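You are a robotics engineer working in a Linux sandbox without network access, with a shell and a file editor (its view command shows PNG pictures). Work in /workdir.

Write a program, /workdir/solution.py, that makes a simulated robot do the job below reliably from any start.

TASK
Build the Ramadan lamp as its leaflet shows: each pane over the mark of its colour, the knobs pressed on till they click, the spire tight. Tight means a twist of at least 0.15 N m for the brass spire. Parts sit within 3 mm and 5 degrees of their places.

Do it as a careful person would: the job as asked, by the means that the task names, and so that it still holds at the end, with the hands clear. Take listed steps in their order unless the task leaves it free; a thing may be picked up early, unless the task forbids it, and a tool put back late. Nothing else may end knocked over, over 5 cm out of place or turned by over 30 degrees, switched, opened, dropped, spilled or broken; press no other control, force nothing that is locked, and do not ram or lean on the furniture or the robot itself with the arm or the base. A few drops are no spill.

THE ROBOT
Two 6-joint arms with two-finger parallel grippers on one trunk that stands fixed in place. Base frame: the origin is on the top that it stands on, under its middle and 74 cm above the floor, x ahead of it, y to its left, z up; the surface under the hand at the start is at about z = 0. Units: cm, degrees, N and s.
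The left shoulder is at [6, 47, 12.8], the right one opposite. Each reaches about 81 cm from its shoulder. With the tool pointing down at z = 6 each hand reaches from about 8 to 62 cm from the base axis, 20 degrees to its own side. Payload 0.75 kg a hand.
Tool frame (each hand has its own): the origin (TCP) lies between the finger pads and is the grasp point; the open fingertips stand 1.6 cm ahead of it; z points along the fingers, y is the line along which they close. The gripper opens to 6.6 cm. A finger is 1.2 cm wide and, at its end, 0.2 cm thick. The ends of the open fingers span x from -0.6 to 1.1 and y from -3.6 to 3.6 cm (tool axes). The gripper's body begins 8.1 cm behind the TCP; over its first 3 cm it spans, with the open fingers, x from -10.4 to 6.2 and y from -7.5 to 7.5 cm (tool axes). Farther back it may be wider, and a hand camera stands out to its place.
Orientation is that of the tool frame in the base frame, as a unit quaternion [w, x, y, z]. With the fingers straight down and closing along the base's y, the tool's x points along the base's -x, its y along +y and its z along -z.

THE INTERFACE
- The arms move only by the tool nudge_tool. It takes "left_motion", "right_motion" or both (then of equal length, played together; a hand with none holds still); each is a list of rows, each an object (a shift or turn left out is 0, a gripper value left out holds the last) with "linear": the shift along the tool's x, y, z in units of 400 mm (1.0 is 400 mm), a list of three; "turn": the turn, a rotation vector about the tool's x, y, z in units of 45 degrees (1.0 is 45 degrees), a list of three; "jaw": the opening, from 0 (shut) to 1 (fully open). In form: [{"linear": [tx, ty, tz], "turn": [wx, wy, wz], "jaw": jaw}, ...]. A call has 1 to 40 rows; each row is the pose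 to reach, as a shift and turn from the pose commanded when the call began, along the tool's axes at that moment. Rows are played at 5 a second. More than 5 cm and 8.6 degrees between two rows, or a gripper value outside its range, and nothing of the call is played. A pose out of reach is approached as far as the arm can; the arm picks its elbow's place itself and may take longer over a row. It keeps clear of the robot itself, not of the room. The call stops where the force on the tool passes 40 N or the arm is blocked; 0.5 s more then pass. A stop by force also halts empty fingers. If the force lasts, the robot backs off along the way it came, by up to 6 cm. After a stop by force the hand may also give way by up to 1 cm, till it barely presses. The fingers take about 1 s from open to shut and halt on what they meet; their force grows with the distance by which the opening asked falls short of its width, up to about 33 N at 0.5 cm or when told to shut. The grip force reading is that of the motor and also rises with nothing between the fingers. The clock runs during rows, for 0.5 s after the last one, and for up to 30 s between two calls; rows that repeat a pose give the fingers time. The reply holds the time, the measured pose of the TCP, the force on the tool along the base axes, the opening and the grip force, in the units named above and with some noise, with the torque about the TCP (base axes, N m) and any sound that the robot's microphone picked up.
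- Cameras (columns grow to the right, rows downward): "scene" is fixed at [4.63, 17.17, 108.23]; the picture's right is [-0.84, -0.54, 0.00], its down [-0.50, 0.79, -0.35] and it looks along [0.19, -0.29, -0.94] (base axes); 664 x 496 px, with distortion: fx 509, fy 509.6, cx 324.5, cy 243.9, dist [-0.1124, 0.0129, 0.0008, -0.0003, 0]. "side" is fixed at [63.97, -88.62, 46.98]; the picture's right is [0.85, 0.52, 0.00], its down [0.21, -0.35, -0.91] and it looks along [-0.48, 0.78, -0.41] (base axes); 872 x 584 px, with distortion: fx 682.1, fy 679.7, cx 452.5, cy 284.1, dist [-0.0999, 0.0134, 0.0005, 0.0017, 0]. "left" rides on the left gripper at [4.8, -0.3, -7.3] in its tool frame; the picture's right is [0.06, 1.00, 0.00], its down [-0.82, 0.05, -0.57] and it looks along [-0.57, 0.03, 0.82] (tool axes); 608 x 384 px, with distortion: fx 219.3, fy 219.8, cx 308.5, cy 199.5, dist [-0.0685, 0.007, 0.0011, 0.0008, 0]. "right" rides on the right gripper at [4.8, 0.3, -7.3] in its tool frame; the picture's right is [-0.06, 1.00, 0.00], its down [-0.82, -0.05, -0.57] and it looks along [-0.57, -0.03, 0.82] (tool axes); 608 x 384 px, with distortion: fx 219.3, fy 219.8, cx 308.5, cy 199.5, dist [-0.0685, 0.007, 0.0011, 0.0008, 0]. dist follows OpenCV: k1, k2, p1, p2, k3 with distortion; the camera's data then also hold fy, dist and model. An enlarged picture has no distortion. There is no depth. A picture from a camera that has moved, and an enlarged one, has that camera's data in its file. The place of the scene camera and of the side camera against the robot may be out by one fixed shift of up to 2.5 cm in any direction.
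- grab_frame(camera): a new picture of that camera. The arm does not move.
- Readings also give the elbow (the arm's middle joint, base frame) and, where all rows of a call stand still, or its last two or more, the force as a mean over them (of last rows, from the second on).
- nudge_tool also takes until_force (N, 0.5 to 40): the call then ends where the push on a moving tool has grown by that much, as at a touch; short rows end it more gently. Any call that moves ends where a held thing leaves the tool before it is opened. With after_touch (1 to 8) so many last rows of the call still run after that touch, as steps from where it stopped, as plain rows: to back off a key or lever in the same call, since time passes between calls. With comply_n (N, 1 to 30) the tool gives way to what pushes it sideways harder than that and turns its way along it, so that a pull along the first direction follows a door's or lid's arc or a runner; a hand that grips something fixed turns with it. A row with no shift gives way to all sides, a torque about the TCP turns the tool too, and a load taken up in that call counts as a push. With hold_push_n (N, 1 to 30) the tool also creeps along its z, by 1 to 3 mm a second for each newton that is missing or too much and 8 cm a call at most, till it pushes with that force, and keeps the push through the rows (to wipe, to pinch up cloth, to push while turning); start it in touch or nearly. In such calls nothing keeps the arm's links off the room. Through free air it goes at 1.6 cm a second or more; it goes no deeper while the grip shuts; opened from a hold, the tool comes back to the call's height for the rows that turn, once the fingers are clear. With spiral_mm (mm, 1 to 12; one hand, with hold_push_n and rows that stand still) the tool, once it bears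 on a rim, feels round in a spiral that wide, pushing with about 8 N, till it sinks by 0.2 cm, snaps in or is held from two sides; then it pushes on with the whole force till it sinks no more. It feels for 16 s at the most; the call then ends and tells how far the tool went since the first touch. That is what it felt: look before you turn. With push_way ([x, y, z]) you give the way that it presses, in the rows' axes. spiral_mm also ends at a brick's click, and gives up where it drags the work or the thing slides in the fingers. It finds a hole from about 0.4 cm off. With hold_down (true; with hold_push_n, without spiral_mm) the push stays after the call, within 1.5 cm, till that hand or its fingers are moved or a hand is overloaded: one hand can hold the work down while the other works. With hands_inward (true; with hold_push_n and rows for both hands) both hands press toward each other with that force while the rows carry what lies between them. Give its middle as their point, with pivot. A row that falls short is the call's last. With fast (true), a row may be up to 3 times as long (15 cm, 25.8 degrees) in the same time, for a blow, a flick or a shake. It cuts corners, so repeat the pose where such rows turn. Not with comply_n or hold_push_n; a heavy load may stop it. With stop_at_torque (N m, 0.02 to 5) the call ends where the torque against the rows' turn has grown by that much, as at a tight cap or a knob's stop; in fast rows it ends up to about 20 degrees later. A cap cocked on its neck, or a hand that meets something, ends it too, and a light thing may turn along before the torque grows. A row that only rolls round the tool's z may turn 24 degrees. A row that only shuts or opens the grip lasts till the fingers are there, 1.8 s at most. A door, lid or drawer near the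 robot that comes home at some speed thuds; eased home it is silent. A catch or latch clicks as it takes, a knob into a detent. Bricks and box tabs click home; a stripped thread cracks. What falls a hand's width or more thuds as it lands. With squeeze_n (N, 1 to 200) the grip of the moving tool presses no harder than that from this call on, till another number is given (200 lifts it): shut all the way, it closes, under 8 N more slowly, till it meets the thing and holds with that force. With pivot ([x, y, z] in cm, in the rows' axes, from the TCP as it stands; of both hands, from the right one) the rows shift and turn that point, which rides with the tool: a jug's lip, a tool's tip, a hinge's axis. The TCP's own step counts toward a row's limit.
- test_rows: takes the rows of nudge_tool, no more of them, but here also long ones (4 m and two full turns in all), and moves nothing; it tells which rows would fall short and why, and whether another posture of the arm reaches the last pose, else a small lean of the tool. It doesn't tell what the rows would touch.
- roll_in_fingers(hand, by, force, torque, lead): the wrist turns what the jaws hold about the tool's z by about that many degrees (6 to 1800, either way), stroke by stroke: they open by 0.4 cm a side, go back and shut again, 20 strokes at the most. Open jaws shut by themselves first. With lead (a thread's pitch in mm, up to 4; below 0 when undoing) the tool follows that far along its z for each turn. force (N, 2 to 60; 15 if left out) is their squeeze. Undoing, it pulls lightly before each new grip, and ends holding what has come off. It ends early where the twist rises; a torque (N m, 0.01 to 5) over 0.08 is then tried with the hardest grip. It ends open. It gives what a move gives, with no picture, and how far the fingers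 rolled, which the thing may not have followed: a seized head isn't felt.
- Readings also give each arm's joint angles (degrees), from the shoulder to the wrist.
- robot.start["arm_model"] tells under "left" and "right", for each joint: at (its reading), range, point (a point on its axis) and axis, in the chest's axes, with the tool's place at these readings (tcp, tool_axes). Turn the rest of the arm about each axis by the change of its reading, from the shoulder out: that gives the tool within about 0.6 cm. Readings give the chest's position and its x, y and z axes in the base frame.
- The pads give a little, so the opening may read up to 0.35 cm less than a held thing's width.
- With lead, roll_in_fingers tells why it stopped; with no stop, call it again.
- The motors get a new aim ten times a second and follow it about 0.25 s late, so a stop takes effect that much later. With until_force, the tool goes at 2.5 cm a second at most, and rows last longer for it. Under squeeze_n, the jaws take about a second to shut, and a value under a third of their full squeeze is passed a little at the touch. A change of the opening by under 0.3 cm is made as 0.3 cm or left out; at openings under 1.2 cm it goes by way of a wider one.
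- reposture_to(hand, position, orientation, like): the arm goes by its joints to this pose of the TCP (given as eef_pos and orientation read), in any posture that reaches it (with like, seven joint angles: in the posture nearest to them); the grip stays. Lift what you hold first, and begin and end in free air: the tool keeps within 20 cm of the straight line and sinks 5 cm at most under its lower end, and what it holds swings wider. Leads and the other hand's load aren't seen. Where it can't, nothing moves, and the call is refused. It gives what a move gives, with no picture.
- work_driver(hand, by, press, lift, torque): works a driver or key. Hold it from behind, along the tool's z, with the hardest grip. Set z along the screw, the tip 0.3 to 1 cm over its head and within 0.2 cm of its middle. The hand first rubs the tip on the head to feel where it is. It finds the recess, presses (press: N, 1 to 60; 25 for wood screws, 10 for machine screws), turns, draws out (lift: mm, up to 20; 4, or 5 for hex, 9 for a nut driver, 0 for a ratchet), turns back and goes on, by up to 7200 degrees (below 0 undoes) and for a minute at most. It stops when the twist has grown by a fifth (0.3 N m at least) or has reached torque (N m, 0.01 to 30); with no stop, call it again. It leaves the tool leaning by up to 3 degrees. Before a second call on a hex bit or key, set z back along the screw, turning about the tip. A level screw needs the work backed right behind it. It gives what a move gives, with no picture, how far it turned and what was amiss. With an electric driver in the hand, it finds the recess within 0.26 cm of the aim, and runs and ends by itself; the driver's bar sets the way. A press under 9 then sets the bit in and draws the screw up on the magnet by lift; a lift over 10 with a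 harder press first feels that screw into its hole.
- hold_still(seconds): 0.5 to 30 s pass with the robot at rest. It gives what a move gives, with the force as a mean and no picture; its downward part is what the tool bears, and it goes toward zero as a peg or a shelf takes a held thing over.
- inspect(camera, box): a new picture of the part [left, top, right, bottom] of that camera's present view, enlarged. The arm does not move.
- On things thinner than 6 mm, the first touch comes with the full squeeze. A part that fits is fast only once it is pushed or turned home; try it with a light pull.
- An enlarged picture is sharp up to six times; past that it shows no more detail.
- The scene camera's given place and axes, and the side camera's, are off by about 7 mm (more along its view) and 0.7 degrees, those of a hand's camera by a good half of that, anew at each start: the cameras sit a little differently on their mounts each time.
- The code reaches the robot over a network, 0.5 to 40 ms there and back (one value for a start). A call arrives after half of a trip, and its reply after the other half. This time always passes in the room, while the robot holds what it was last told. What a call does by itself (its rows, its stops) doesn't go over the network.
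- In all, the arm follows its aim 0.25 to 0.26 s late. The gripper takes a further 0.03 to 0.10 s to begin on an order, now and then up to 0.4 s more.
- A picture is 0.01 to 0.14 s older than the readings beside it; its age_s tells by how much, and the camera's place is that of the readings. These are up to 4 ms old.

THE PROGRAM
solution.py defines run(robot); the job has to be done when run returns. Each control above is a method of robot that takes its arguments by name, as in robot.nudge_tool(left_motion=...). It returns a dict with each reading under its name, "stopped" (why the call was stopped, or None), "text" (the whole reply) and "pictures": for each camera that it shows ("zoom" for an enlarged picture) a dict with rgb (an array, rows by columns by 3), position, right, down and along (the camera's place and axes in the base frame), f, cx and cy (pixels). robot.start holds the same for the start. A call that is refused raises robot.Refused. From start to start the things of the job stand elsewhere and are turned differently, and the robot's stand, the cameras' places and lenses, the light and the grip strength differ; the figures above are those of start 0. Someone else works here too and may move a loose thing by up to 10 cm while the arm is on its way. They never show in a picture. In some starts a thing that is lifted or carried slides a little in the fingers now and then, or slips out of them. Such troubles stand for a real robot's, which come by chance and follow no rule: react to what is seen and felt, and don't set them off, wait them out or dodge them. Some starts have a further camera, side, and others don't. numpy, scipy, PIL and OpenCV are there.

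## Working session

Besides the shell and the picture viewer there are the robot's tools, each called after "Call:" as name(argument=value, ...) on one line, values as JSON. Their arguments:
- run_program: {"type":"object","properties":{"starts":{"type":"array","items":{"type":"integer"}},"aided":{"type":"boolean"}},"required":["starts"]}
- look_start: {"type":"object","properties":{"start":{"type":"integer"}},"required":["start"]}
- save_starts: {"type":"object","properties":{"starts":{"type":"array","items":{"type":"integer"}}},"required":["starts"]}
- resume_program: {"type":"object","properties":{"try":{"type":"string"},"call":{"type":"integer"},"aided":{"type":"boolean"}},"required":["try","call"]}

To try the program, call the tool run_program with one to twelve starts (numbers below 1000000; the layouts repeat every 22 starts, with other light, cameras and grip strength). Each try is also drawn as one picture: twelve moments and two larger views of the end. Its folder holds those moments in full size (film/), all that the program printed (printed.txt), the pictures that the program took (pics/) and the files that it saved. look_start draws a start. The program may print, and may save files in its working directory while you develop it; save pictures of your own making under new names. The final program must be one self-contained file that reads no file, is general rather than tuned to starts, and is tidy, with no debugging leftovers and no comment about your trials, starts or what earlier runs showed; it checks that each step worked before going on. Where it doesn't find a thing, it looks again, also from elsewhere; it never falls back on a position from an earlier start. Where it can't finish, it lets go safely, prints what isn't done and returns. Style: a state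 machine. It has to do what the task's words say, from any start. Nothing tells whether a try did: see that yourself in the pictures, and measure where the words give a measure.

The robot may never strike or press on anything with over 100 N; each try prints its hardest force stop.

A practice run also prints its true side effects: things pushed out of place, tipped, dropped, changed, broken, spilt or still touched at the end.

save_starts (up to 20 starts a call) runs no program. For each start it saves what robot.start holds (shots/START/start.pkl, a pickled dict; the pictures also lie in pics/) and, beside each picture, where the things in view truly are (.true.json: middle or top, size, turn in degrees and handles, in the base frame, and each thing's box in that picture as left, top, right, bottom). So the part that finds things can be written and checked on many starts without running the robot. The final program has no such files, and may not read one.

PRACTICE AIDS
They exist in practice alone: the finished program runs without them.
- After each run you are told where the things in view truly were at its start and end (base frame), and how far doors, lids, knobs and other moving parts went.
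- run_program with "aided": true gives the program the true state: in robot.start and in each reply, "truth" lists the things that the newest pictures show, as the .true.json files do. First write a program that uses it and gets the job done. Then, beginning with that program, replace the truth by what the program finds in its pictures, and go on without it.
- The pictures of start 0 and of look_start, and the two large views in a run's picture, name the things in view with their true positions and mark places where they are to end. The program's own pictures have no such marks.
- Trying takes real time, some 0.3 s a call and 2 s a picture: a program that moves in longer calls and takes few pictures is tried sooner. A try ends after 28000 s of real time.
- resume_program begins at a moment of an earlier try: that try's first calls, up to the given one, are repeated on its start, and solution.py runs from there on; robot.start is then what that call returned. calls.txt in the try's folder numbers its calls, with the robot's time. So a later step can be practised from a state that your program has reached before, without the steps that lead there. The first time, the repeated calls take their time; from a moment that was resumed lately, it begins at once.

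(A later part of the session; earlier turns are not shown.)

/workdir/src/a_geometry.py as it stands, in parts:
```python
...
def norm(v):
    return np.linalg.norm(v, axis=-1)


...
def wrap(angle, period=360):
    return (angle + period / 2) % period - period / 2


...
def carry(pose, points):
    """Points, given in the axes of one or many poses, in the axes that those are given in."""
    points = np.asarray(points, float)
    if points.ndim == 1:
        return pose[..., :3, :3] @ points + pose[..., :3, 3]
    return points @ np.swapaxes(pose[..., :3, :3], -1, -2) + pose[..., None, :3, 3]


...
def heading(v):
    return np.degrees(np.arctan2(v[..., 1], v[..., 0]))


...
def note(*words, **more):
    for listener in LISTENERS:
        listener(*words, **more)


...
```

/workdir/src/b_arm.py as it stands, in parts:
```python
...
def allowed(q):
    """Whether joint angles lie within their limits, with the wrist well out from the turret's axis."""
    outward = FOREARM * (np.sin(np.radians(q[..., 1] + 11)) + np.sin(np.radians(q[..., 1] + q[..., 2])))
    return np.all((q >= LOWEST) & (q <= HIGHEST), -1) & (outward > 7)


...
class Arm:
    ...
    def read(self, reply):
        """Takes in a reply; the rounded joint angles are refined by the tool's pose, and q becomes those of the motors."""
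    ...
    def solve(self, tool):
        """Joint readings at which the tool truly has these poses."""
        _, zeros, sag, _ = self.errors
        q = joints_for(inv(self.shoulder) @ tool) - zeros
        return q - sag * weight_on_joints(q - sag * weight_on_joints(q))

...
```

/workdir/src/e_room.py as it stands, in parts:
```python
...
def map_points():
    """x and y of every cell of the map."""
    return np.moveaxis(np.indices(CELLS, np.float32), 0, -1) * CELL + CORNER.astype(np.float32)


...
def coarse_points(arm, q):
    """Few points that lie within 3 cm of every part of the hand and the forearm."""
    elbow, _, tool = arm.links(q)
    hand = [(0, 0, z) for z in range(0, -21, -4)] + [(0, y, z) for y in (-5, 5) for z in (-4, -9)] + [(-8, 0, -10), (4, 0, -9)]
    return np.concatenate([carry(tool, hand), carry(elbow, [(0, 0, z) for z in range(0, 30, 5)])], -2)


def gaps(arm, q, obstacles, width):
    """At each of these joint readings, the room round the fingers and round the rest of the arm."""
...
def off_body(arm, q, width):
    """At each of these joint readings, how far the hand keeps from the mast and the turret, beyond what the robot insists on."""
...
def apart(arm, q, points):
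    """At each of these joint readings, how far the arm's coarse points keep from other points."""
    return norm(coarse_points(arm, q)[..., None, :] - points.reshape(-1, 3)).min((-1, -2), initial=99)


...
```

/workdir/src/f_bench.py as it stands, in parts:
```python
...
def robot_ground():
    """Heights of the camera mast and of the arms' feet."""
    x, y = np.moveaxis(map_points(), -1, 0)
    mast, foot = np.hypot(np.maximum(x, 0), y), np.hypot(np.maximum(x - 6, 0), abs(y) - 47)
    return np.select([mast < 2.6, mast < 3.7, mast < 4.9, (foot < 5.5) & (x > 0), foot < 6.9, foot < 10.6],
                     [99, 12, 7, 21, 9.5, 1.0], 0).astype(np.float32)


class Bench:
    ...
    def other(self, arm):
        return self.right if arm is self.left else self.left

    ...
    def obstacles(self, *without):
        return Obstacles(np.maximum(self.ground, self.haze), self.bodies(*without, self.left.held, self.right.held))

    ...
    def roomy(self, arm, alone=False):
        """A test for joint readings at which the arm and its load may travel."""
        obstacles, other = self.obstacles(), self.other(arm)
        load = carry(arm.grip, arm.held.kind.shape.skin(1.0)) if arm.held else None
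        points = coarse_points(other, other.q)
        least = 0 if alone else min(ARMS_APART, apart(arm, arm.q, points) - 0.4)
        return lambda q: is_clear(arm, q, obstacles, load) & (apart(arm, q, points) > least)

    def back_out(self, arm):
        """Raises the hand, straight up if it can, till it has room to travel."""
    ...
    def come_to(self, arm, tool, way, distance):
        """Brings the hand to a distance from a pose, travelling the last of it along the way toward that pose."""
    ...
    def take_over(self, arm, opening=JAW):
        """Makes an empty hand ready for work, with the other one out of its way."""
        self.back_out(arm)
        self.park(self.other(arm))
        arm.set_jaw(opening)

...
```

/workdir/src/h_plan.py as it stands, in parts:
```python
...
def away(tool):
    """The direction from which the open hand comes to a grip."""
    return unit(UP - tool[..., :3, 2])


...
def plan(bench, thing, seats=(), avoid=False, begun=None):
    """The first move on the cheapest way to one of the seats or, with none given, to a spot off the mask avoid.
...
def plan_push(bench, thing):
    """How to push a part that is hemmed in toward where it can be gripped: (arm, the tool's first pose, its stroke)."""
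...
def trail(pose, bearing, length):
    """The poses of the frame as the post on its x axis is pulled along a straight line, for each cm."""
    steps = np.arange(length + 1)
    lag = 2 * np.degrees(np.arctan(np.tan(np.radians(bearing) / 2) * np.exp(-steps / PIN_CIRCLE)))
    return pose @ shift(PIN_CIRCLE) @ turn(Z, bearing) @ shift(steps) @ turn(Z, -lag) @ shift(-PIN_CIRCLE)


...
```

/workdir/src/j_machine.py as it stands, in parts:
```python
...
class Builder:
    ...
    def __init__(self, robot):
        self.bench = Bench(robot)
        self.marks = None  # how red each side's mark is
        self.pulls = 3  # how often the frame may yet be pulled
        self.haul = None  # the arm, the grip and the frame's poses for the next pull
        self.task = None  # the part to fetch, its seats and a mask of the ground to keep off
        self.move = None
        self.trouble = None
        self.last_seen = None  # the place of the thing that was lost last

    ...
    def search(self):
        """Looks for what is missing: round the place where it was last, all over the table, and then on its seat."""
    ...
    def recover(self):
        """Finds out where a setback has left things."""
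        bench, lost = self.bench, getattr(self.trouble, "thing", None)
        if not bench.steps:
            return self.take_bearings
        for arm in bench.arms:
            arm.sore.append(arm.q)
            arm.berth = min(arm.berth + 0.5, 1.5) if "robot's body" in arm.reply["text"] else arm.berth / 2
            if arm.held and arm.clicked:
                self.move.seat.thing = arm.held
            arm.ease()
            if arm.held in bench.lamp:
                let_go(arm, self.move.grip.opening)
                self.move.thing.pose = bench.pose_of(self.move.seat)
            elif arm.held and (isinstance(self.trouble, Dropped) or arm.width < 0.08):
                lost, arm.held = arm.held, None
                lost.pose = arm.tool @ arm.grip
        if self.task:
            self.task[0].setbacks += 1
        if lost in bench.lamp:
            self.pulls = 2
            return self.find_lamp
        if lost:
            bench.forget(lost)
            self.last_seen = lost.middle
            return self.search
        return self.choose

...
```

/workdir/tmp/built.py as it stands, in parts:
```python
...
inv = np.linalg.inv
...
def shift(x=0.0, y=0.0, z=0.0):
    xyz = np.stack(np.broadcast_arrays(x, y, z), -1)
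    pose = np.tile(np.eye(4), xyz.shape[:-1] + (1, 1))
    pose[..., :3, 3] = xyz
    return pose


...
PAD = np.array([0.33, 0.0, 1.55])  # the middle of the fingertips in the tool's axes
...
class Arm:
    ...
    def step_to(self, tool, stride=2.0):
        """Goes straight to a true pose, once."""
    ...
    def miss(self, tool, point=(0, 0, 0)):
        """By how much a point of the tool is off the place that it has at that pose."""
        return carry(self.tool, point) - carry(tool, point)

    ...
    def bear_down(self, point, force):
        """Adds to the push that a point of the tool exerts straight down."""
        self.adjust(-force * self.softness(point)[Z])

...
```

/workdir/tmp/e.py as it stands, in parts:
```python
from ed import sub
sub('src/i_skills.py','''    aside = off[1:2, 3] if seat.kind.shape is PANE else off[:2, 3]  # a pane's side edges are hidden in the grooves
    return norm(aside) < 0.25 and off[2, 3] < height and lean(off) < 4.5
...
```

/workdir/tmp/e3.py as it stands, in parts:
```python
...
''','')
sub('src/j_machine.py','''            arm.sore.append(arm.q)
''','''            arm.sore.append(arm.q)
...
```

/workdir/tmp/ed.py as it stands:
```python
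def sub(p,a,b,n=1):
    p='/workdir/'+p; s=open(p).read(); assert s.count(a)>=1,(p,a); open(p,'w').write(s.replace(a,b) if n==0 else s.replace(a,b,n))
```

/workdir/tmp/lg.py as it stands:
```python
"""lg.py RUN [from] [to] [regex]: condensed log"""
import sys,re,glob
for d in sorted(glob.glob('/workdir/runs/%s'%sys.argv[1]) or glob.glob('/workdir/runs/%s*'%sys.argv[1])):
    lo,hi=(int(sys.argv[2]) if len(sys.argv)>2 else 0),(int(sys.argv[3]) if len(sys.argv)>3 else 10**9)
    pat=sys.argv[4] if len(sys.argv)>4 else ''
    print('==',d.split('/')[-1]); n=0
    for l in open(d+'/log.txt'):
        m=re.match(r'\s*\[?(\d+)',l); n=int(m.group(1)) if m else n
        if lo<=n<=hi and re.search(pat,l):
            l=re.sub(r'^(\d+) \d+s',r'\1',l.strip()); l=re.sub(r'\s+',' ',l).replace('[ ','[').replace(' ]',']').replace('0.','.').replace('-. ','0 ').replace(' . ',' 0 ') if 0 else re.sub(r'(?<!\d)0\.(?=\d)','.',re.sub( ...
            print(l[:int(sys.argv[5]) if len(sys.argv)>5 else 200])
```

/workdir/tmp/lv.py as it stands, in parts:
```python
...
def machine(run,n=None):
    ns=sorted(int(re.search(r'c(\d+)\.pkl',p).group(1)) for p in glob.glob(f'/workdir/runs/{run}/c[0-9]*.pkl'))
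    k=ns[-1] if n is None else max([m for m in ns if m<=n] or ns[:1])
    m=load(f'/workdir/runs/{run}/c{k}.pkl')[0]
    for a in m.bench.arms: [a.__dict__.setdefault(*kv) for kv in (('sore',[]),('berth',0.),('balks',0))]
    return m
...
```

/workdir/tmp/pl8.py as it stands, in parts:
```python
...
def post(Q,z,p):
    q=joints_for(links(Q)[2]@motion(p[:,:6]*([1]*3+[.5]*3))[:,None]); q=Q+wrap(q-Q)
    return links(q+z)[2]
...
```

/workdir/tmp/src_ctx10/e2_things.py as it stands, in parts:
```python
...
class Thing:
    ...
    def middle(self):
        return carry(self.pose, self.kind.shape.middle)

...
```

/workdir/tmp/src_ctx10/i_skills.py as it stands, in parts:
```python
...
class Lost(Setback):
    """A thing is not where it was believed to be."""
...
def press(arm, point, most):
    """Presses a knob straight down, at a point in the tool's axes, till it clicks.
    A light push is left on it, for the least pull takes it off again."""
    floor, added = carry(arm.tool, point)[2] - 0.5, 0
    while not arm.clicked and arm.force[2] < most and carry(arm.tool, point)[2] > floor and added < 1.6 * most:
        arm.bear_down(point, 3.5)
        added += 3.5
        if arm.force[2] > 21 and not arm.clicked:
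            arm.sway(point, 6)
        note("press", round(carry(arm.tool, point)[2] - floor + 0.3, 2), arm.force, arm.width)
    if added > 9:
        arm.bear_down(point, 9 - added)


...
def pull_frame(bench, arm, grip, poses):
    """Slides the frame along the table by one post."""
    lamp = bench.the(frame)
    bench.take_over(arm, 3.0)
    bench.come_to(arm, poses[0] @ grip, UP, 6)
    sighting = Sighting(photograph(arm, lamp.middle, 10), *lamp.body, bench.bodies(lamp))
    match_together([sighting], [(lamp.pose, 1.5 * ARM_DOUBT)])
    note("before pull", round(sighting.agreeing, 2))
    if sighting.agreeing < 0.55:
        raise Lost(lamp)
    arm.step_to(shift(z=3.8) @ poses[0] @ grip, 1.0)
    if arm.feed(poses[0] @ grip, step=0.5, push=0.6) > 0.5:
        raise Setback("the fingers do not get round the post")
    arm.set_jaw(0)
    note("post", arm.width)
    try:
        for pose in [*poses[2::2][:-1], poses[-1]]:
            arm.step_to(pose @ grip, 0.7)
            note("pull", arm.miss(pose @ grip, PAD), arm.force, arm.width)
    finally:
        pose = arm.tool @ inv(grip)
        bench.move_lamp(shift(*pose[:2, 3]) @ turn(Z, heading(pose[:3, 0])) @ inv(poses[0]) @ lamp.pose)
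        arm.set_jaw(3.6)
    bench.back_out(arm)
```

```bash
cd /workdir/tmp && cat > pl.py <<'E'
from lv import *
for d in sorted(glob.glob('/workdir/runs/04[0-4]*/log.txt')):
    run=d.split('/')[-2]; L=open(d).read().split('\n'); cur=None
    for l in L:
        if re.match(r'\d+ \d+s post',l):
            n=int(l.split()[0]); ns=sorted(int(re.search(r'c(\d+)\.pkl',p).group(1)) for p in glob.glob(f'/workdir/runs/{run}/c[0-9]*.pkl')); m=machine(run,min(k for k in ns if k>n)); P=m.haul[2]; a=carry(P[0],(PIN_CIRCLE,0,0)); z=carry(P[-1],(PIN_CIRCLE,0,0))
            cur=[run[1:3]+'_'+run[9:],m.haul[0].side[0],'bear %d len %d'%(wrap(heading(z-a)-heading(P[0][:3,0])),len(P)-1),l.split()[-1]]
        elif cur and re.match(r'\d+ \d+s pull',l): cur.append(l.split()[-1])
        elif cur and ('SETBACK' in l or 'state' in l): print(' '.join(cur),'FAIL' if 'SETB' in l else ''); cur=None
E
python pl.py
```

```text
40_1 l bear 9 len 16 1.46 1.46 1.39 1.36 1.43 FAIL
40_1 l bear -59 len 5 1.46 1.46 1.39 
40_10 l bear 10 len 14 1.47 1.47 1.47 1.47 1.47 1.47 1.47 1.47 
40_11 l bear 0 len 6 1.46 1.46 1.46 1.46 
40_4 l bear 0 len 6 1.46 1.44 1.42 1.42 
40_5 l bear 0 len 3 1.45 1.45 
40_5 l bear 0 len 2 1.45 1.45 
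40_7 l bear -30 len 8 1.45 1.48 1.42 1.42 1.42 
40_9 l bear 10 len 13 1.44 1.44 1.41 1.41 1.44 1.44 1.22 
41_22 l bear -40 len 10 1.44 1.42 1.42 1.42 1.39 1.32 
41_23 l bear 10 len 16 1.46 1.5 1.48 1.43 1.44 1.43 1.43 1.42 1.43 
41_24 r bear 30 len 24 1.44 1.5 1.44 1.44 1.41 1.44 1.44 1.44 1.44 1.41 1.44 1.44 1.41 
41_24 l bear 0 len 2 1.47 1.47 
41_26 l bear 0 len 5 1.45 1.43 1.4 
41_6 l bear -40 len 15 1.44 1.44 1.44 1.44 1.4 1.4 1.4 1.4 
41_7 l bear -30 len 8 1.45 1.48 1.42 1.42 1.42 
41_8 l bear 0 len 14 1.44 1.44 1.44 1.44 1.44 1.44 1.41 1.41 
42_12 l bear 0 len 14 1.44 1.44 1.41 1.41 1.44 1.41 1.41 1.41 
42_13 l bear -40 len 13 1.47 1.49 1.43 1.43 1.41 1.43 1.41 
42_14 r bear 10 len 24 1.45 1.45 1.45 1.42 1.39 1.39 1.39 1.39 1.35 1.25 1.16 1.12 1.06 
42_14 l bear 0 len 2 1.45 1.49 
42_15 l bear 0 len 6 1.44 1.44 1.44 1.44 
42_16 l bear 10 len 13 1.46 1.48 1.43 1.46 1.46 1.46 1.43 
42_17 l bear 0 len 5 1.46 1.46 1.44 
44_14 r bear 10 len 20 1.45 1.45 1.45 1.42 1.42 1.39 1.39 1.39 1.39 1.35 1.22 
44_14 l bear 0 len 7 1.45 1.45 1.45 1.49 
44_16 l bear 9 len 11 1.46 1.48 1.43 1.43 1.43 1.43 
44_20 r bear -60 len 30 1.45 1.46 1.15 0.68 FAIL
44_20 r bear -50 len 26 1.46 1.54 1.13 FAIL
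44_20 r bear 40 len 22 1.46 1.51 1.38 1.1 1.08 1.04 FAIL
44_20 l bear 0 len 10 1.45 1.43 1.42 1.42 1.4 1.42 
44_21 l bear 0 len 3 1.45 1.49 
44_21 l bear 0 len 2 1.45 1.49 
44_21 l bear 0 len 2 1.45 1.45 
44_35 l bear -40 len 13 1.46 1.51 1.43 1.43 1.43 1.43 1.43 
44_39 l bear 0 len 4 1.46 1.43 1.43 
```

```bash
cd /workdir/tmp && cat > e4.py <<'E'
from ed import sub
sub('src/i_skills.py','''    if added > 9:
        arm.bear_down(point, 9 - added)''','''    if added > 4:
        arm.bear_down(point, 4 - added)''')
sub('src/i_skills.py','''    """Slides the frame along the table by one post."""''','''    """Slides the frame along the table by one post, till it is there or the post begins to slip."""''')
sub('src/i_skills.py','''    try:
        for pose in [*poses[2::2][:-1], poses[-1]]:
            arm.step_to(pose @ grip, 0.7)
            note("pull", arm.miss(pose @ grip, PAD), arm.force, arm.width)
    finally:
        pose = arm.tool @ inv(grip)
''','''    width, taut = arm.width, shift(*(poses[1] @ grip - poses[0] @ grip)[:3, 3]) @ arm.tool  # the pull comes before the turn
    try:
        for tool in [taut, *poses[2::2][:-1] @ grip, poses[-1] @ grip]:
            arm.step_to(tool, 0.7)
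            note("pull", arm.miss(tool, PAD), arm.force, arm.width)
            if arm.width < width - 0.2:
                break
    except Setback:
        raise Lost(lamp)
    finally:
        pose = arm.tool @ inv(grip)
''')
sub('src/j_machine.py','self.pulls = 3  # how often','self.pulls = 5  # how often')
sub('src/j_machine.py','            self.pulls = 2\n','            self.pulls = max(self.pulls, 3)\n')
E
python e4.py; cd ..
python build.py tmp/built.py; cp dev/wrapper.py solution.py; cat dev/fake.py | head -50; ls tmp/*.py | tr '\n' ' ' | cut -c1-900
```

```text
unused: []
2364 lines; longest 138
from harness import *
from b_arm import *
class Fake:
    """kinematic stand-in for planning tests"""
    Refused=RuntimeError
    def __init__(s,n):
        s.start=load(f'/workdir/shots/{n}/start.pkl'); s.A={h:Arm(s,h) for h in('left','right')}
        s.T={h:a.as_read(a.q) for h,a in s.A.items()}; s.w={h:6.6 for h in s.A}; s.t=0; s.n=0
    def __reduce__(s): return (type(None),())
    def reply(s):
        r=dict(stopped=None,text='',time_s=s.t)
        for h,a in s.A.items():
            q=joints_for(inv(a.shoulder)@s.T[h])
            r.update({h+'_eef_pos':s.T[h][:3,3],h+'_orientation':np.roll(Rotation.from_matrix(s.T[h][:3,:3]).as_quat(),1),h+'_joint angles':np.insert(q*a.signs,2,0),h+'_gripper_width':s.w[h],h+'_wrist_force':np.zeros(3)})
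        return r
    def nudge_tool(s,**k):
        s.n+=1
        for h in s.A:
            rows=k.get(h+'_motion')
            if rows:
                P=[s.T[h]]+[s.T[h]@motion(np.r_[np.multiply(r['linear'],40),np.multiply(r['turn'],45)]) for r in rows]
                d=six_of(inv(np.array(P[:-1]))@np.array(P[1:])); assert len(rows)<=40 and norm(d[:,:3]).max()<5 and norm(d[:,3:]).max()<8.6,d
                s.T[h]=P[-1]; s.t+=.5+.2*len(rows)
                if 'jaw' in rows[0]: s.w[h]=rows[0]['jaw']*6.6
        return s.reply()
    def inspect(s,camera,box):
        s.n+=1; a=s.A[camera]; C=s.T[camera]@a.mount; z=608/(box[2]-box[0])
        return dict(pictures=dict(zoom=dict(rgb=np.zeros((384,608,3),np.uint8),f=219.3*z,cx=(308.5-box[0])*z,cy=(199.5-box[1])*z,position=C[:3,3],right=C[:3,0],down=C[:3,1],along=C[:3,2])))
tmp/ba.py tmp/built.py tmp/c1.py tmp/c2.py tmp/ca1.py tmp/ca2.py tmp/ca3.py tmp/ca4.py tmp/ca5.py tmp/ca6.py tmp/ca7.py tmp/cal.py tmp/cal2.py tmp/chk.py tmp/cm.py tmp/cr.py tmp/cv.py tmp/d1.py tmp/e.py tmp/e1.py tmp/e2.py tmp/e3.py tmp/e4.py tmp/ed.py tmp/ed1.py tmp/ev.py tmp/ev2.py tmp/f1.py tmp/f2.py tmp/f3.py tmp/g1.py tmp/g2.py tmp/g3.py tmp/g4.py tmp/gr.py tmp/k1.py tmp/k2.py tmp/k3.py tmp/kn.py tmp/kz.py tmp/kz10.py tmp/kz11.py tmp/kz2.py tmp/kz3.py tmp/kz4.py tmp/kz5.py tmp/kz6.py tmp/kz7.py tmp/kz8.py tmp/kz9.py tmp/l1.py tmp/lg.py tmp/ls.py tmp/lv.py tmp/m1.py tmp/mem.py tmp/mont.py tmp/o1.py tmp/o2.py tmp/o3.py tmp/o4.py tmp/p1.py tmp/p2.py tmp/pl.py tmp/pl10.py tmp/pl11.py tmp/pl12.py tmp/pl2.py tmp/pl3.py tmp/pl4.py tmp/pl5.py tmp/pl6.py tmp/pl7.py tmp/pl8.py tmp/pl9.py tmp/pn.py tmp/pn2.py tmp/pn3.py tmp/pn4.py tmp/pp.py tmp/pr.py tmp/pr2.py tmp/pu.py tmp/pv.py tmp/pv2.py t
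```

```bash
cd /workdir/tmp && cat > st.py <<'E'
from lv import *
def stub(b):
    def play(self,aims,opening=None):
        d=np.array(aims[-1])-self.aim; self.aim=np.array(aims[-1]); self.q=self.aim-PLAY*self.way; self.n=getattr(self,'n',0)+1
        if opening is not None: self.width=max(opening,0)
    Arm.play=play
    for a in b.arms: a.aim=a.q+PLAY*a.way
if __name__=='__main__':
  for balks in (1,2,3,4):
    m=machine('044_start18',1494); b=m.bench; stub(b); a=b.right; a.balks=balks; p=a.tool[:3,3]; t0=time.time(); b.back_out(a); print(balks,(a.tool[:3,3]-p).round(1),off_body(a,a.q[None],a.width),round(time.time()-t0,2))
  for run,n in (('044_start18',1476),('044_start19',1150),('044_start21',1500),('044_start14',300)):
    m=machine(run,n); b=m.bench; stub(b)
    for t in [t for t in b.loose if t.kind.grips and t.kind.shape is not PANE]:
        t0=time.time()
        try:
            mv=plan(b,t,[s for s in b.seats if s.kind is t.kind and not s.done]); T=t.pose@mv.twin@mv.grip.pose; b.take_over(mv.arm,mv.grip.opening); b.come_to(mv.arm,T,away(T),LOOK); mv.arm.step_to(T); b.back_out(mv.arm); r='ok'
        except HemmedIn:
            arm,tool,stroke=plan_push(b,t); b.take_over(arm,0); b.come_to(arm,tool,UP,2.5); r='push'
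        except Setback as e: r=str(e)
        print(t.kind.name[:5],r,'%.0fs'%(time.time()-t0),end='; ')
    print()
  poses=trail(np.eye(4),30,2); print([T.shape for T in [*poses[2::2][:-1]@POST_GRIPS[0],poses[-1]]])
E
python st.py
```

```text
1 [-0.2 -0.5  1.3] [0.55] 0.97
2 [ 0.1 -1.5  1.5] [1.61] 0.14
3 [ 0.6 -1.4  1.5] [1.66] 0.11
4 [-0.   0.   2.8] [0.61] 0.11
dome ok 1s; spire ok 3s; blue  ok 2s; white there is no way to bring the white bead to its place 2s; Traceback (most recent call last):
  File "/workdir/tmp/st.py", line 16, in <module>
    mv=plan(b,t,[s for s in b.seats if s.kind is t.kind and not s.done]); T=t.pose@mv.twin@mv.grip.pose; b.take_over(mv.arm,mv.grip.opening); b.come_to(mv.arm,T,away(T),LOOK); mv.arm.step_to(T); b.back_out(mv.arm); r='ok'
  File "/workdir/src/h_plan.py", line 107, in plan
    raise HemmedIn(f"there is no room to grip the {kind.name}")
h_plan.HemmedIn: there is no room to grip the knob

During handling of the above exception, another exception occurred:

Traceback (most recent call last):
  File "/workdir/tmp/st.py", line 18, in <module>
    arm,tool,stroke=plan_push(b,t); b.take_over(arm,0); b.come_to(arm,tool,UP,2.5); r='push'
                                                        ~~~~~~~~~^^^^^^^^^^^^^^^^^
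  File "/workdir/src/f_bench.py", line 138, in come_to
    raise Setback("no room for the hand to come in")
a_geometry.Setback: no room for the hand to come in
```

```bash
cd /workdir/tmp && cat > st2.py <<'E'
from st import *
m=machine('044_start18',1476); b=m.bench; stub(b); t=min(b.loose,key=lambda t:norm(t.middle[:2]-(3.6,-6.8)))
arm,tool,stroke=plan_push(b,t); b.take_over(arm,0); print(tool[:3].round(2))
P=shift(z=np.arange(2.5,20,2))@tool; q=arm.solve(P); print(allowed(q)*1,off_body(arm,q,0).round(1),[g.round(1) for g in gaps(arm,q,b.obstacles(),0)],q[0].round(),sep='\n')
E
python st2.py; grep -n "robot_ground\|\.ground" ../src/*.py | cut -c1-170
```

```text
[[ 0.76  0.1  -0.64  5.62]
 [ 0.08 -0.99 -0.07 -4.88]
 [-0.64 -0.   -0.77  2.  ]]
[1 1 1 1 1 1 1 1 1]
[0.4 1.  1.9 3.3 4.  4.5 5.1 5.6 6.2]
[array([0.8, 0.9, 1.4, 2.2, 2.2, 2.2, 2.2, 2.2, 2.2]), array([0.8, 0.8, 0.8, 0.8, 0.8, 0.8, 0.8, 0.8, 0.8])]
[-76.  41.  72. -43.  78. 109.]
../src/f_bench.py:15:    return np.maximum(16 + 2.2 * np.maximum(map_points()[..., 0] - 50, 0), robot_ground())
../src/f_bench.py:18:def robot_ground():
../src/f_bench.py:31:        self.ground = unseen_ground()
../src/f_bench.py:77:        top = WOOD_TOP if on_wood else min(self.ground[cell], WOOD_TOP) if thing.kind is collar else robot_ground()[cell]
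../src/f_bench.py:87:        return Obstacles(np.maximum(self.ground, self.haze), self.bodies(*without, self.left.held, self.right.held))
../src/f_bench.py:92:        return cv2.distanceTransform((self.table & (self.ground == 0) & ~taken).astype(np.uint8), cv2.DIST_L2, 5) * CELL
../src/g_survey.py:11:        self.tints, self.search = {}, robot_ground() < 2
../src/g_survey.py:107:        bench.ground = robot_ground()
../src/g_survey.py:111:                bench.ground[footprint(*thing.body, 0) | wood & footprint(*thing.body, 4)] = WOOD_TOP
../src/g_survey.py:113:        bench.ground[off_table & (map_points()[..., 0] > 18)] = 99
../src/h_plan.py:206:    places, obstacles = pose @ SIXFOLD @ shift(0, PANE_PLANE, DECK), Obstacles(bench.ground, [(FRAME, pose)])
../src/h_plan.py:246:            afterward = Obstacles(bench.ground, bench.bodies(*bench.lamp, thing) + [(LAMP_BODY, poses[-1])])
```

```bash
cd /workdir/tmp && cat > e5.py <<'E'
from ed import sub
sub('src/f_bench.py','''    """Heights of the camera mast and of the arms' feet."""''','''    """Heights of the camera mast, which leans back, and of the arms' feet."""''')
sub('src/f_bench.py','[99, 12, 7, 21, 9.5, 1.0]','[np.maximum(17 - 2.9 * x, 12), 12, 7, 21, 9.5, 1.0]')
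sub('tmp/st.py','''    for a in b.arms: a.aim''','''    b.ground=np.where((b.ground==99)&(map_points()[...,0]<10),robot_ground(),b.ground)
    for a in b.arms: a.aim''')
E
python e5.py && python st.py | tail -6
```

```text
4 [-0.   0.   2.8] [0.61] 0.1
dome ok 1s; spire ok 3s; blue  ok 2s; white there is no way to bring the white bead to its place 2s; knob push 9s; 
dome ok 1s; spire ok 3s; blue  ok 2s; white ok 1s; knob ok 2s; knob ok 2s; knob ok 1s; knob ok 6s; 
dome ok 1s; spire ok 3s; blue  ok 1s; white ok 2s; knob ok 1s; knob ok 6s; 
colla ok 1s; dome ok 1s; candl ok 1s; spire ok 3s; blue  ok 2s; white ok 1s; knob ok 2s; knob ok 2s; knob ok 2s; knob ok 2s; knob ok 2s; knob ok 2s; 
[(4, 4)]
```

Call:
run_program(starts=[18,20,19,21,27,40,42,33], aided=true)

```text
start 18: the program ran to its end; ended at 2604 s after 2253 calls; force stops 0; side effects: none; picture: runs/046_start18/film.png
truly, at the start (base frame, cm): six-sided frame middle [23.3, 9.3, 7.3], turned -89.0 degrees; battery candle middle [0.0, 16.8, 4.3], turned 50.0 degrees; red pane middle [23.3, 41.9, 5.7], turned 25.0 degrees; green pane middle [28.7, 30.5, 5.7], turned 25.0 degrees; red pane middle [25.1, 38.1, 5.7], turned 25.0 degrees; green pane middle [30.5, 26.7, 5.7], turned 25.0 degrees; red pane middle [26.9, 34.3, 5.7], turned 25.0 degrees; green pane middle [32.3, 22.9, 5.7], turned 25.0 degrees; six-sided collar middle [32.6, -12.5, 1.7], turned -90.0 degrees; brass dome middle [27.8, -28.4, 5.9], turned 86.0 degrees; large blue bead middle [11.9, 35.7, 1.1], turned 101.0 degrees; small white bead middle [8.4, 17.9, 0.8], turned 24.0 degrees; corner knob middle [12.0, 0.7, 0.6], turned 36.0 degrees; corner knob middle [3.6, -6.6, 0.6], turned 156.0 degrees; corner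 knob middle [12.0, 7.5, 0.6], turned -70.0 degrees; corner knob middle [22.3, -9.5, 0.6], turned 158.0 degrees
truly, at the end (base frame, cm): six-sided frame middle [23.3, 9.3, 7.3], turned -89.0 degrees; battery candle middle [23.3, 9.2, 7.9], turned 82.0 degrees; red pane middle [26.0, 14.2, 8.1], turned -29.0 degrees; green pane middle [20.5, 4.4, 8.1], turned -29.0 degrees; red pane middle [26.1, 4.4, 8.1], turned -149.0 degrees; green pane middle [20.4, 14.1, 8.1], turned -149.0 degrees; red pane middle [17.7, 9.3, 8.1], turned -89.0 degrees; green pane middle [28.9, 9.3, 8.1], turned -89.0 degrees; six-sided collar middle [23.3, 9.3, 13.2], turned -90.0 degrees; brass dome middle [23.3, 9.3, 18.9], turned 89.0 degrees; large blue bead middle [23.3, 9.3, 21.3], turned -169.0 degrees; small white bead middle [23.2, 9.3, 23.2], turned 42.0 degrees; corner knob middle [23.2, 15.8, 14.9], turned -133.0 degrees; corner knob middle [28.9, 6.1, 14.9], turned -21.0 degrees; corner knob middle [17.6, 12.5, 14.9], turned 109.0 degrees; corner knob middle [23.3, 2.8, 14.9], turned -98.0 degrees
The lamp is built.

start 20: the program ran to its end; ended at 369 s after 209 calls; force stops 0; side effects: none; picture: runs/046_start20/film.png
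truly, at the start (base frame, cm): six-sided frame middle [44.2, -8.5, 7.3], turned -90.0 degrees; battery candle middle [46.1, 8.5, 4.3], turned -165.0 degrees; red pane middle [36.5, 26.9, 5.7], turned 1.0 degrees; green pane middle [36.8, 14.3, 5.7], turned 1.0 degrees; red pane middle [36.6, 22.7, 5.7], turned 1.0 degrees; green pane middle [36.9, 10.1, 5.7], turned 1.0 degrees; red pane middle [36.7, 18.5, 5.7], turned 1.0 degrees; green pane middle [37.0, 5.9, 5.7], turned 1.0 degrees; six-sided collar middle [43.3, -30.5, 1.7], turned -96.0 degrees; brass dome middle [53.3, -51.9, 5.9], turned 121.0 degrees; large blue bead middle [46.7, 19.8, 1.1], turned 135.0 degrees; small white bead middle [22.1, 6.5, 0.8], turned -139.0 degrees; corner knob middle [31.5, -12.7, 0.6], turned -56.0 degrees; corner knob middle [28.7, -27.3, 0.6], turned -143.0 degrees; corner knob middle [19.0, -9.3, 0.6], turned 10.0 degrees; corner knob middle [20.4, -33.9, 1.9], turned 70.0 degrees
truly, at the end (base frame, cm): six-sided frame middle [44.2, -8.5, 7.3], turned -90.0 degrees; battery candle middle [46.1, 8.5, 4.3], turned -165.0 degrees; red pane middle [36.5, 26.9, 5.7], turned 1.0 degrees; green pane middle [36.8, 14.3, 5.7], turned 1.0 degrees; red pane middle [36.6, 22.7, 5.7], turned 1.0 degrees; green pane middle [36.9, 10.1, 5.7], turned 1.0 degrees; red pane middle [36.7, 18.5, 5.7], turned 1.0 degrees; green pane middle [37.0, 5.9, 5.7], turned 1.0 degrees; six-sided collar middle [43.3, -30.5, 1.7], turned -96.0 degrees; brass dome middle [53.3, -51.9, 5.9], turned 121.0 degrees; large blue bead middle [46.7, 19.8, 1.1], turned 135.0 degrees; small white bead middle [16.9, -18.5, 0.8], turned -137.0 degrees; corner knob middle [31.5, -12.7, 0.6], turned -56.0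 degrees; corner knob middle [28.7, -27.3, 0.6], turned -143.0 degrees; corner knob middle [19.0, -9.3, 0.6], turned 10.0 degrees; corner knob middle [20.4, -33.9, 1.9], turned 70.0 degrees
Not done: candle, green pane, red pane, green pane, red pane, green pane, red pane, collar, knob, knob, knob, knob, knob, knob, dome, blue bead, white bead, spire (no free way for the arm).

start 19: the program ran to its end; ended at 129 s after 77 calls; force stops 0; side effects: none; picture: runs/046_start19/film.png
truly, at the start (base frame, cm): six-sided frame middle [20.5, 5.2, 7.3], turned -31.0 degrees; battery candle middle [35.9, 10.9, 4.3], turned -32.0 degrees; red pane middle [23.7, 43.5, 5.7], turned 7.0 degrees; green pane middle [25.2, 31.0, 5.7], turned 7.0 degrees; red pane middle [24.2, 39.4, 5.7], turned 7.0 degrees; green pane middle [25.7, 26.9, 5.7], turned 7.0 degrees; red pane middle [24.7, 35.2, 5.7], turned 7.0 degrees; green pane middle [26.2, 22.7, 5.7], turned 7.0 degrees; six-sided collar middle [31.5, -16.0, 1.7], turned -90.0 degrees; brass dome middle [38.6, -31.0, 5.9], turned 177.0 degrees; large blue bead middle [42.9, 25.2, 1.1], turned 56.0 degrees; small white bead middle [4.4, 19.5, 0.8], turned 76.0 degrees; corner knob middle [21.4, -9.4, 0.6], turned 136.0 degrees; corner knob middle [7.2, -31.4, 0.6], turned -112.0 degrees; corner knob middle [39.0, -1.6, 0.6], turned -65.0 degrees; corner knob middle [8.3, -10.4, 0.6], turned -152.0 degrees
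truly, at the end (base frame, cm): six-sided frame middle [20.5, 5.2, 7.3], turned -31.0 degrees; battery candle middle [35.9, 10.9, 4.3], turned -32.0 degrees; red pane middle [23.7, 43.5, 5.7], turned 7.0 degrees; green pane middle [25.2, 31.0, 5.7], turned 7.0 degrees; red pane middle [24.2, 39.4, 5.7], turned 7.0 degrees; green pane middle [25.7, 26.9, 5.7], turned 7.0 degrees; red pane middle [24.7, 35.2, 5.7], turned 7.0 degrees; green pane middle [26.2, 22.7, 5.7], turned 7.0 degrees; six-sided collar middle [31.5, -16.0, 1.7], turned -90.0 degrees; brass dome middle [38.6, -31.0, 5.9], turned 177.0 degrees; large blue bead middle [42.9, 25.2, 1.1], turned 56.0 degrees; small white bead middle [4.4, 19.5, 0.8], turned 76.0 degrees; corner knob middle [21.4, -9.4, 0.6], turned 136.0 degrees; corner knob middle [7.2, -31.4, 0.6], turned -112.0 degrees; corner knob middle [39.0, -1.6, 0.6], turned -65.0 degrees; corner knob middle [8.3, -10.4, 0.6], turned -152.0 degrees
Not done: everything (no free way for the arm).

start 21: the program ran to its end; ended at 2280 s after 2051 calls; force stops 0; side effects: none; picture: runs/046_start21/film.png
truly, at the start (base frame, cm): six-sided frame middle [15.1, 3.0, 7.3], turned 92.0 degrees; battery candle middle [36.9, 16.3, 4.3], turned -55.0 degrees; red pane middle [27.1, 38.2, 5.7], turned -8.0 degrees; green pane middle [25.2, 25.7, 5.7], turned -8.0 degrees; red pane middle [26.5, 34.0, 5.7], turned -8.0 degrees; green pane middle [24.6, 21.5, 5.7], turned -8.0 degrees; red pane middle [25.8, 29.8, 5.7], turned -8.0 degrees; green pane middle [24.0, 17.4, 5.7], turned -8.0 degrees; six-sided collar middle [27.8, -17.9, 1.7], turned -102.0 degrees; brass dome middle [25.9, -42.1, 5.9], turned -78.0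 degrees; large blue bead middle [33.6, -1.2, 1.1], turned 64.0 degrees; small white bead middle [36.8, 39.9, 0.8], turned -68.0 degrees; corner knob middle [8.6, -9.9, 0.6], turned 176.0 degrees; corner knob middle [13.8, -29.8, 1.9], turned -106.0 degrees; corner knob middle [42.1, -29.4, 0.6], turned -19.0 degrees; corner knob middle [-0.5, -8.8, 0.6], turned 71.0 degrees
truly, at the end (base frame, cm): six-sided frame middle [18.4, 6.1, 7.3], turned 86.0 degrees; battery candle middle [18.3, 6.1, 7.9], turned -89.0 degrees; red pane middle [23.9, 5.8, 8.1], turned -94.0 degrees; green pane middle [20.9, 1.1, 8.1], turned -154.0 degrees; red pane middle [15.9, 11.0, 8.1], turned -154.0 degrees; green pane middle [21.5, 10.8, 8.1], turned -34.0 degrees; red pane middle [15.3, 1.4, 8.1], turned -34.0 degrees; green pane middle [12.8, 6.4, 8.1], turned -94.0 degrees; six-sided collar middle [18.4, 6.1, 13.2], turned -94.0 degrees; brass dome middle [18.4, 6.1, 18.9], turned -35.0 degrees; large blue bead middle [18.4, 6.1, 21.3], turned 44.0 degrees; small white bead middle [18.4, 6.1, 23.2], turned -138.0 degrees; corner knob middle [12.6, 3.2, 14.9], turned -93.0 degrees; corner knob middle [23.8, 2.5, 14.9], turned -33.0 degrees; corner knob middle [24.2, 9.0, 14.9], turned -15.0 degrees; corner knob middle [13.0, 9.7, 14.9], turned -179.0 degrees
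The lamp is built.

start 27: the program ran to its end; ended at 2353 s after 2254 calls; force stops 0; side effects: none; picture: runs/046_start27/film.png
truly, at the start (base frame, cm): six-sided frame middle [27.4, 10.0, 7.3], turned 2.0 degrees; battery candle middle [26.8, 25.5, 4.3], turned -31.0 degrees; red pane middle [44.6, 47.1, 5.7], turned -12.0 degrees; green pane middle [41.8, 34.8, 5.7], turned -12.0 degrees; red pane middle [43.7, 43.0, 5.7], turned -12.0 degrees; green pane middle [40.9, 30.7, 5.7], turned -12.0 degrees; red pane middle [42.7, 38.9, 5.7], turned -12.0 degrees; green pane middle [40.0, 26.6, 5.7], turned -12.0 degrees; six-sided collar middle [38.3, -8.7, 1.7], turned -82.0 degrees; brass dome middle [45.8, -31.6, 5.9], turned -75.0 degrees; large blue bead middle [41.2, 13.8, 1.1], turned -19.0 degrees; small white bead middle [38.9, 54.7, 0.8], turned -160.0 degrees; corner knob middle [8.7, 1.5, 0.6], turned -173.0 degrees; corner knob middle [40.4, 18.7, 0.6], turned -136.0 degrees; corner knob middle [28.1, -23.3, 0.6], turned 49.0 degrees; corner knob middle [11.4, -23.3, 0.6], turned 121.0 degrees
truly, at the end (base frame, cm): six-sided frame middle [26.4, 8.2, 7.3], turned 9.0 degrees; battery candle middle [26.4, 8.2, 7.9], turned -53.0 degrees; red pane middle [30.7, 11.8, 8.1], turned -51.0 degrees; green pane middle [22.0, 4.6, 8.1], turned -51.0 degrees; red pane middle [27.3, 2.7, 8.1], turned 9.0 degrees; green pane middle [31.6, 6.2, 8.1], turned -111.0 degrees; red pane middle [21.1, 10.1, 8.1], turned 69.0 degrees; green pane middle [25.5, 13.7, 8.1], turned 9.0 degrees; six-sided collar middle [26.3, 8.2, 13.2], turned -111.0 degrees; brass dome middle [45.8, -31.6, 5.9], turned -75.0 degrees; large blue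 bead middle [41.2, 13.8, 1.1], turned -19.0 degrees; small white bead middle [38.9, 54.7, 0.8], turned -160.0 degrees; corner knob middle [9.3, 1.2, 0.6], turned 157.0 degrees; corner knob middle [32.7, 9.2, 14.9], turned 55.0 degrees; corner knob middle [20.0, 7.2, 14.9], turned -17.0 degrees; corner knob middle [30.4, 3.2, 14.9], turned -33.0 degrees
Not done: knob, dome, blue bead, white bead, spire (there is no way to get at the knob).

start 40: the program ran to its end; ended at 2687 s after 2434 calls; force stops 0; side effects: none; picture: runs/046_start40/film.png
truly, at the start (base frame, cm): six-sided frame middle [23.3, 9.3, 7.3], turned -89.0 degrees; battery candle middle [0.0, 16.8, 4.3], turned 50.0 degrees; red pane middle [23.3, 41.9, 5.7], turned 25.0 degrees; green pane middle [28.7, 30.5, 5.7], turned 25.0 degrees; red pane middle [25.1, 38.1, 5.7], turned 25.0 degrees; green pane middle [30.5, 26.7, 5.7], turned 25.0 degrees; red pane middle [26.9, 34.3, 5.7], turned 25.0 degrees; green pane middle [32.3, 22.9, 5.7], turned 25.0 degrees; six-sided collar middle [32.6, -12.5, 1.7], turned -90.0 degrees; brass dome middle [27.8, -28.4, 5.9], turned 86.0 degrees; large blue bead middle [11.9, 35.7, 1.1], turned 101.0 degrees; small white bead middle [8.4, 17.9, 0.8], turned 24.0 degrees; corner knob middle [12.0, 0.7, 0.6], turned 36.0 degrees; corner knob middle [3.6, -6.6, 0.6], turned 156.0 degrees; corner knob middle [12.0, 7.5, 0.6], turned -70.0 degrees; corner knob middle [22.3, -9.5, 0.6], turned 158.0 degrees
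truly, at the end (base frame, cm): six-sided frame middle [23.3, 9.3, 7.3], turned -89.0 degrees; battery candle middle [23.3, 9.3, 7.9], turned 98.0 degrees; red pane middle [25.9, 14.2, 8.1], turned -30.0 degrees; green pane middle [20.5, 14.1, 8.1], turned -149.0 degrees; red pane middle [26.2, 4.5, 8.1], turned -149.0 degrees; green pane middle [28.9, 9.3, 8.1], turned -89.0 degrees; red pane middle [17.7, 9.2, 8.1], turned -89.0 degrees; green pane middle [20.5, 4.4, 8.1], turned -29.0 degrees; six-sided collar middle [23.3, 9.3, 13.2], turned -90.0 degrees; brass dome middle [23.3, 9.3, 18.9], turned 89.0 degrees; large blue bead middle [23.2, 9.3, 21.3], turned -16.0 degrees; small white bead middle [23.2, 9.3, 23.2], turned 31.0 degrees; corner knob middle [23.2, 15.8, 14.9], turned -131.0 degrees; corner knob middle [28.8, 12.6, 14.9], turned 30.0 degrees; corner knob middle [17.7, 6.0, 14.9], turned -47.0 degrees; corner knob middle [17.6, 12.5, 14.9], turned -116.0 degrees
The lamp is built.

start 42: the program ran to its end; ended at 1283 s after 997 calls; force stops 0; side effects: none; picture: runs/046_start42/film.png
truly, at the start (base frame, cm): six-sided frame middle [44.2, -8.5, 7.3], turned -90.0 degrees; battery candle middle [46.1, 8.5, 4.3], turned -165.0 degrees; red pane middle [36.5, 26.9, 5.7], turned 1.0 degrees; green pane middle [36.8, 14.3, 5.7], turned 1.0 degrees; red pane middle [36.6, 22.7, 5.7], turned 1.0 degrees; green pane middle [36.9, 10.1, 5.7], turned 1.0 degrees; red pane middle [36.7, 18.5, 5.7], turned 1.0 degrees; green pane middle [37.0, 5.9, 5.7], turned 1.0 degrees; six-sided collar middle [43.3, -30.5, 1.7], turned -96.0 degrees; brass dome middle [53.3, -51.9, 5.9], turned 121.0 degrees; large blue bead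 middle [46.7, 19.8, 1.1], turned 135.0 degrees; small white bead middle [22.1, 6.5, 0.8], turned -139.0 degrees; corner knob middle [31.5, -12.7, 0.6], turned -56.0 degrees; corner knob middle [28.7, -27.3, 0.6], turned -143.0 degrees; corner knob middle [19.0, -9.3, 0.6], turned 10.0 degrees; corner knob middle [20.4, -33.9, 1.9], turned 70.0 degrees
truly, at the end (base frame, cm): six-sided frame middle [28.2, -5.1, 7.3], turned -129.0 degrees; battery candle middle [28.3, -5.2, 7.9], turned -143.0 degrees; red pane middle [36.3, 27.6, 5.7], turned 2.0 degrees; green pane middle [29.0, 0.5, 8.1], turned -9.0 degrees; red pane middle [33.4, -3.0, 8.1], turned -69.0 degrees; green pane middle [23.0, -7.1, 8.1], turned -68.0 degrees; red pane middle [23.9, -1.7, 8.1], turned -129.0 degrees; green pane middle [36.9, 6.7, 5.7], turned 1.0 degrees; six-sided collar middle [43.3, -30.5, 1.7], turned -96.0 degrees; brass dome middle [53.3, -51.9, 5.9], turned 121.0 degrees; large blue bead middle [46.7, 19.8, 1.1], turned 135.0 degrees; small white bead middle [17.2, -18.7, 0.8], turned -145.0 degrees; corner knob middle [6.8, -27.3, 0.6], turned 150.0 degrees; corner knob middle [28.7, -27.3, 0.6], turned -143.0 degrees; corner knob middle [26.5, 14.9, 0.6], turned -91.0 degrees; corner knob middle [20.4, -33.9, 1.9], turned 70.0 degrees
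Not done: red pane, green pane, collar, knob, knob, knob, knob, knob, knob, dome, blue bead, white bead, spire (there is no way to bring the red pane to its place).

start 33: the program ran to its end; ended at 2418 s after 2139 calls; force stops 0; side effects: none; picture: runs/046_start33/film.png
truly, at the start (base frame, cm): six-sided frame middle [28.0, 5.3, 7.3], turned -90.0 degrees; battery candle middle [20.3, 31.7, 4.3], turned 116.0 degrees; red pane middle [40.1, 42.9, 5.7], turned -7.0 degrees; green pane middle [38.6, 30.4, 5.7], turned -7.0 degrees; red pane middle [39.6, 38.7, 5.7], turned -7.0 degrees; green pane middle [38.2, 26.2, 5.7], turned -7.0 degrees; red pane middle [39.1, 34.5, 5.7], turned -7.0 degrees; green pane middle [37.7, 22.0, 5.7], turned -7.0 degrees; six-sided collar middle [33.6, -20.0, 1.7], turned -89.0 degrees; brass dome middle [30.5, -44.5, 5.9], turned 51.0 degrees; large blue bead middle [40.2, 7.7, 1.1], turned -50.0 degrees; small white bead middle [11.0, 20.2, 0.8], turned -69.0 degrees; corner knob middle [12.2, 6.1, 0.6], turned -66.0 degrees; corner knob middle [5.8, -8.4, 0.6], turned -76.0 degrees; corner knob middle [15.0, -0.4, 0.6], turned -80.0 degrees; corner knob middle [43.9, -2.0, 0.6], turned 94.0 degrees
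truly, at the end (base frame, cm): six-sided frame middle [25.0, 8.0, 7.3], turned -92.0 degrees; battery candle middle [25.0, 7.9, 7.9], turned 96.0 degrees; red pane middle [27.7, 3.1, 8.1], turned 28.0 degrees; green pane middle [30.7, 7.7, 8.1], turned -92.0 degrees; red pane middle [28.1, 12.7, 8.1], turned -32.0 degrees; green pane middle [22.4, 12.8, 8.1], turned -152.0 degrees; red pane middle [19.4, 8.2, 8.1], turned -93.0 degrees; green pane middle [22.0, 3.3, 8.1], turned -33.0 degrees; six-sided collar middle [25.1, 8.0, 13.2], turned -93.0 degrees; brass dome middle [25.1, 7.9, 18.9], turned 87.0 degrees; large blue bead middle [25.1, 7.9, 21.3], turned -143.0 degrees; small white bead middle [25.1, 7.9, 23.2], turned -52.0 degrees; corner knob middle [25.3, 14.4, 14.9], turned 123.0 degrees; corner knob middle [30.5, 4.5, 14.9], turned -31.0 degrees; corner knob middle [30.8, 10.9, 14.9], turned -79.0 degrees; corner knob middle [24.8, 1.5, 14.9], turned -22.0 degrees
The lamp is built.
```

```bash
cd /workdir/tmp
python lg.py 046_start19 60 80 '' 130 | uniq | head -14; python lg.py 046_start20 185 210 '' 130 | uniq | head -24
```

```text
== 046_start19
71 cal right .8
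74 cal right .79
77 cal right .81
77 SETBACK no free way for the arm
77 state recover
77 state take_bearings
77 SETBACK no free way for the arm
77 state recover
77 state take_bearings
77 SETBACK no free way for the arm
77 state recover
77 state take_bearings
77 SETBACK no free way for the arm
== 046_start20
188 state choose
188 state fetch
[192] T white bead [16.9 -18.5 .8] -137.0 0
192 locate knob .88 .81 [24.39 -3.74 .64] 90
192 move right 0 0 [6.6 -16.16 .65]
197 locate knob .0 .01 [24.4 -3.76 .66] 90
197 SETBACK the knob is not where it was
197 state recover
197 state search
209 SETBACK no free way for the arm
209 state recover
209 state choose
209 state fetch
209 SETBACK no free way for the arm
209 state recover
209 state choose
209 state fetch
209 SETBACK no free way for the arm
209 state recover
209 state choose
209 state fetch
209 SETBACK no free way for the arm
209 state recover
```

```bash
cd /workdir/tmp && cat > st3.py <<'E'
from lv import *
for run,n in (('046_start19',77),('046_start20',209)):
    m=machine(run,n); b=m.bench
    for a in b.arms:
        q=a.q[None]; o=b.other(a); print(run,a.side,a.q.round(),'tool',a.tool[:3,3].round(1),'allowed',allowed(q),'body',off_body(a,q,a.width).round(1),'gaps',[g.round(1) for g in gaps(a,q,b.obstacles(),a.width)],'apart',apart(a,q,coarse_points(o,o.q)).round(1),'roomy',b.roomy(a)(q),'aim-q',(a.aim-a.q).round(1))
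E
python st3.py; python lg.py 046_start20 168 200 '' 130 | grep -v state | head -20
```

```text
046_start19 left [-13. -29. 105.  -2. 103. -13.] tool [25.5 41.9 29.2] allowed [ True] body [9.] gaps [array([2.2]), array([2.2])] apart [31.4] roomy [ True] aim-q [-0.5  0.1 -0.1  1.   0.3 -0.4]
046_start19 right [  58.   39.   30.   19.  104. -119.] tool [29.7  2.7 25.3] allowed [False] body [9.] gaps [array([2.2]), array([2.2])] apart [31.4] roomy [False] aim-q [-0.4 -0.9  1.1  1.1 -0.5  0. ]
046_start20 left [-57.  36.  30.  -9. 119. -55.] tool [30.1  5.  25.8] allowed [False] body [9.] gaps [array([2.2]), array([2.2])] apart [37.4] roomy [False] aim-q [-0.1 -0.1  0.9  0.1 -0.4  0.1]
046_start20 right [ 13. -29. 105.   2. 101.  14.] tool [ 25.4 -42.   28.9] allowed [ True] body [9.] gaps [array([2.2]), array([2.2])] apart [37.4] roomy [ True] aim-q [-0.   0.1  0.1  0.1  0.   0.6]
== 046_start20
184 put [-0. .13 -.02] [0. -2.9 12.2]
[192] T white bead [16.9 -18.5 .8] -137.0 0
192 locate knob .88 .81 [24.39 -3.74 .64] 90
192 move right 0 0 [6.6 -16.16 .65]
197 locate knob .0 .01 [24.4 -3.76 .66] 90
197 SETBACK the knob is not where it was
```

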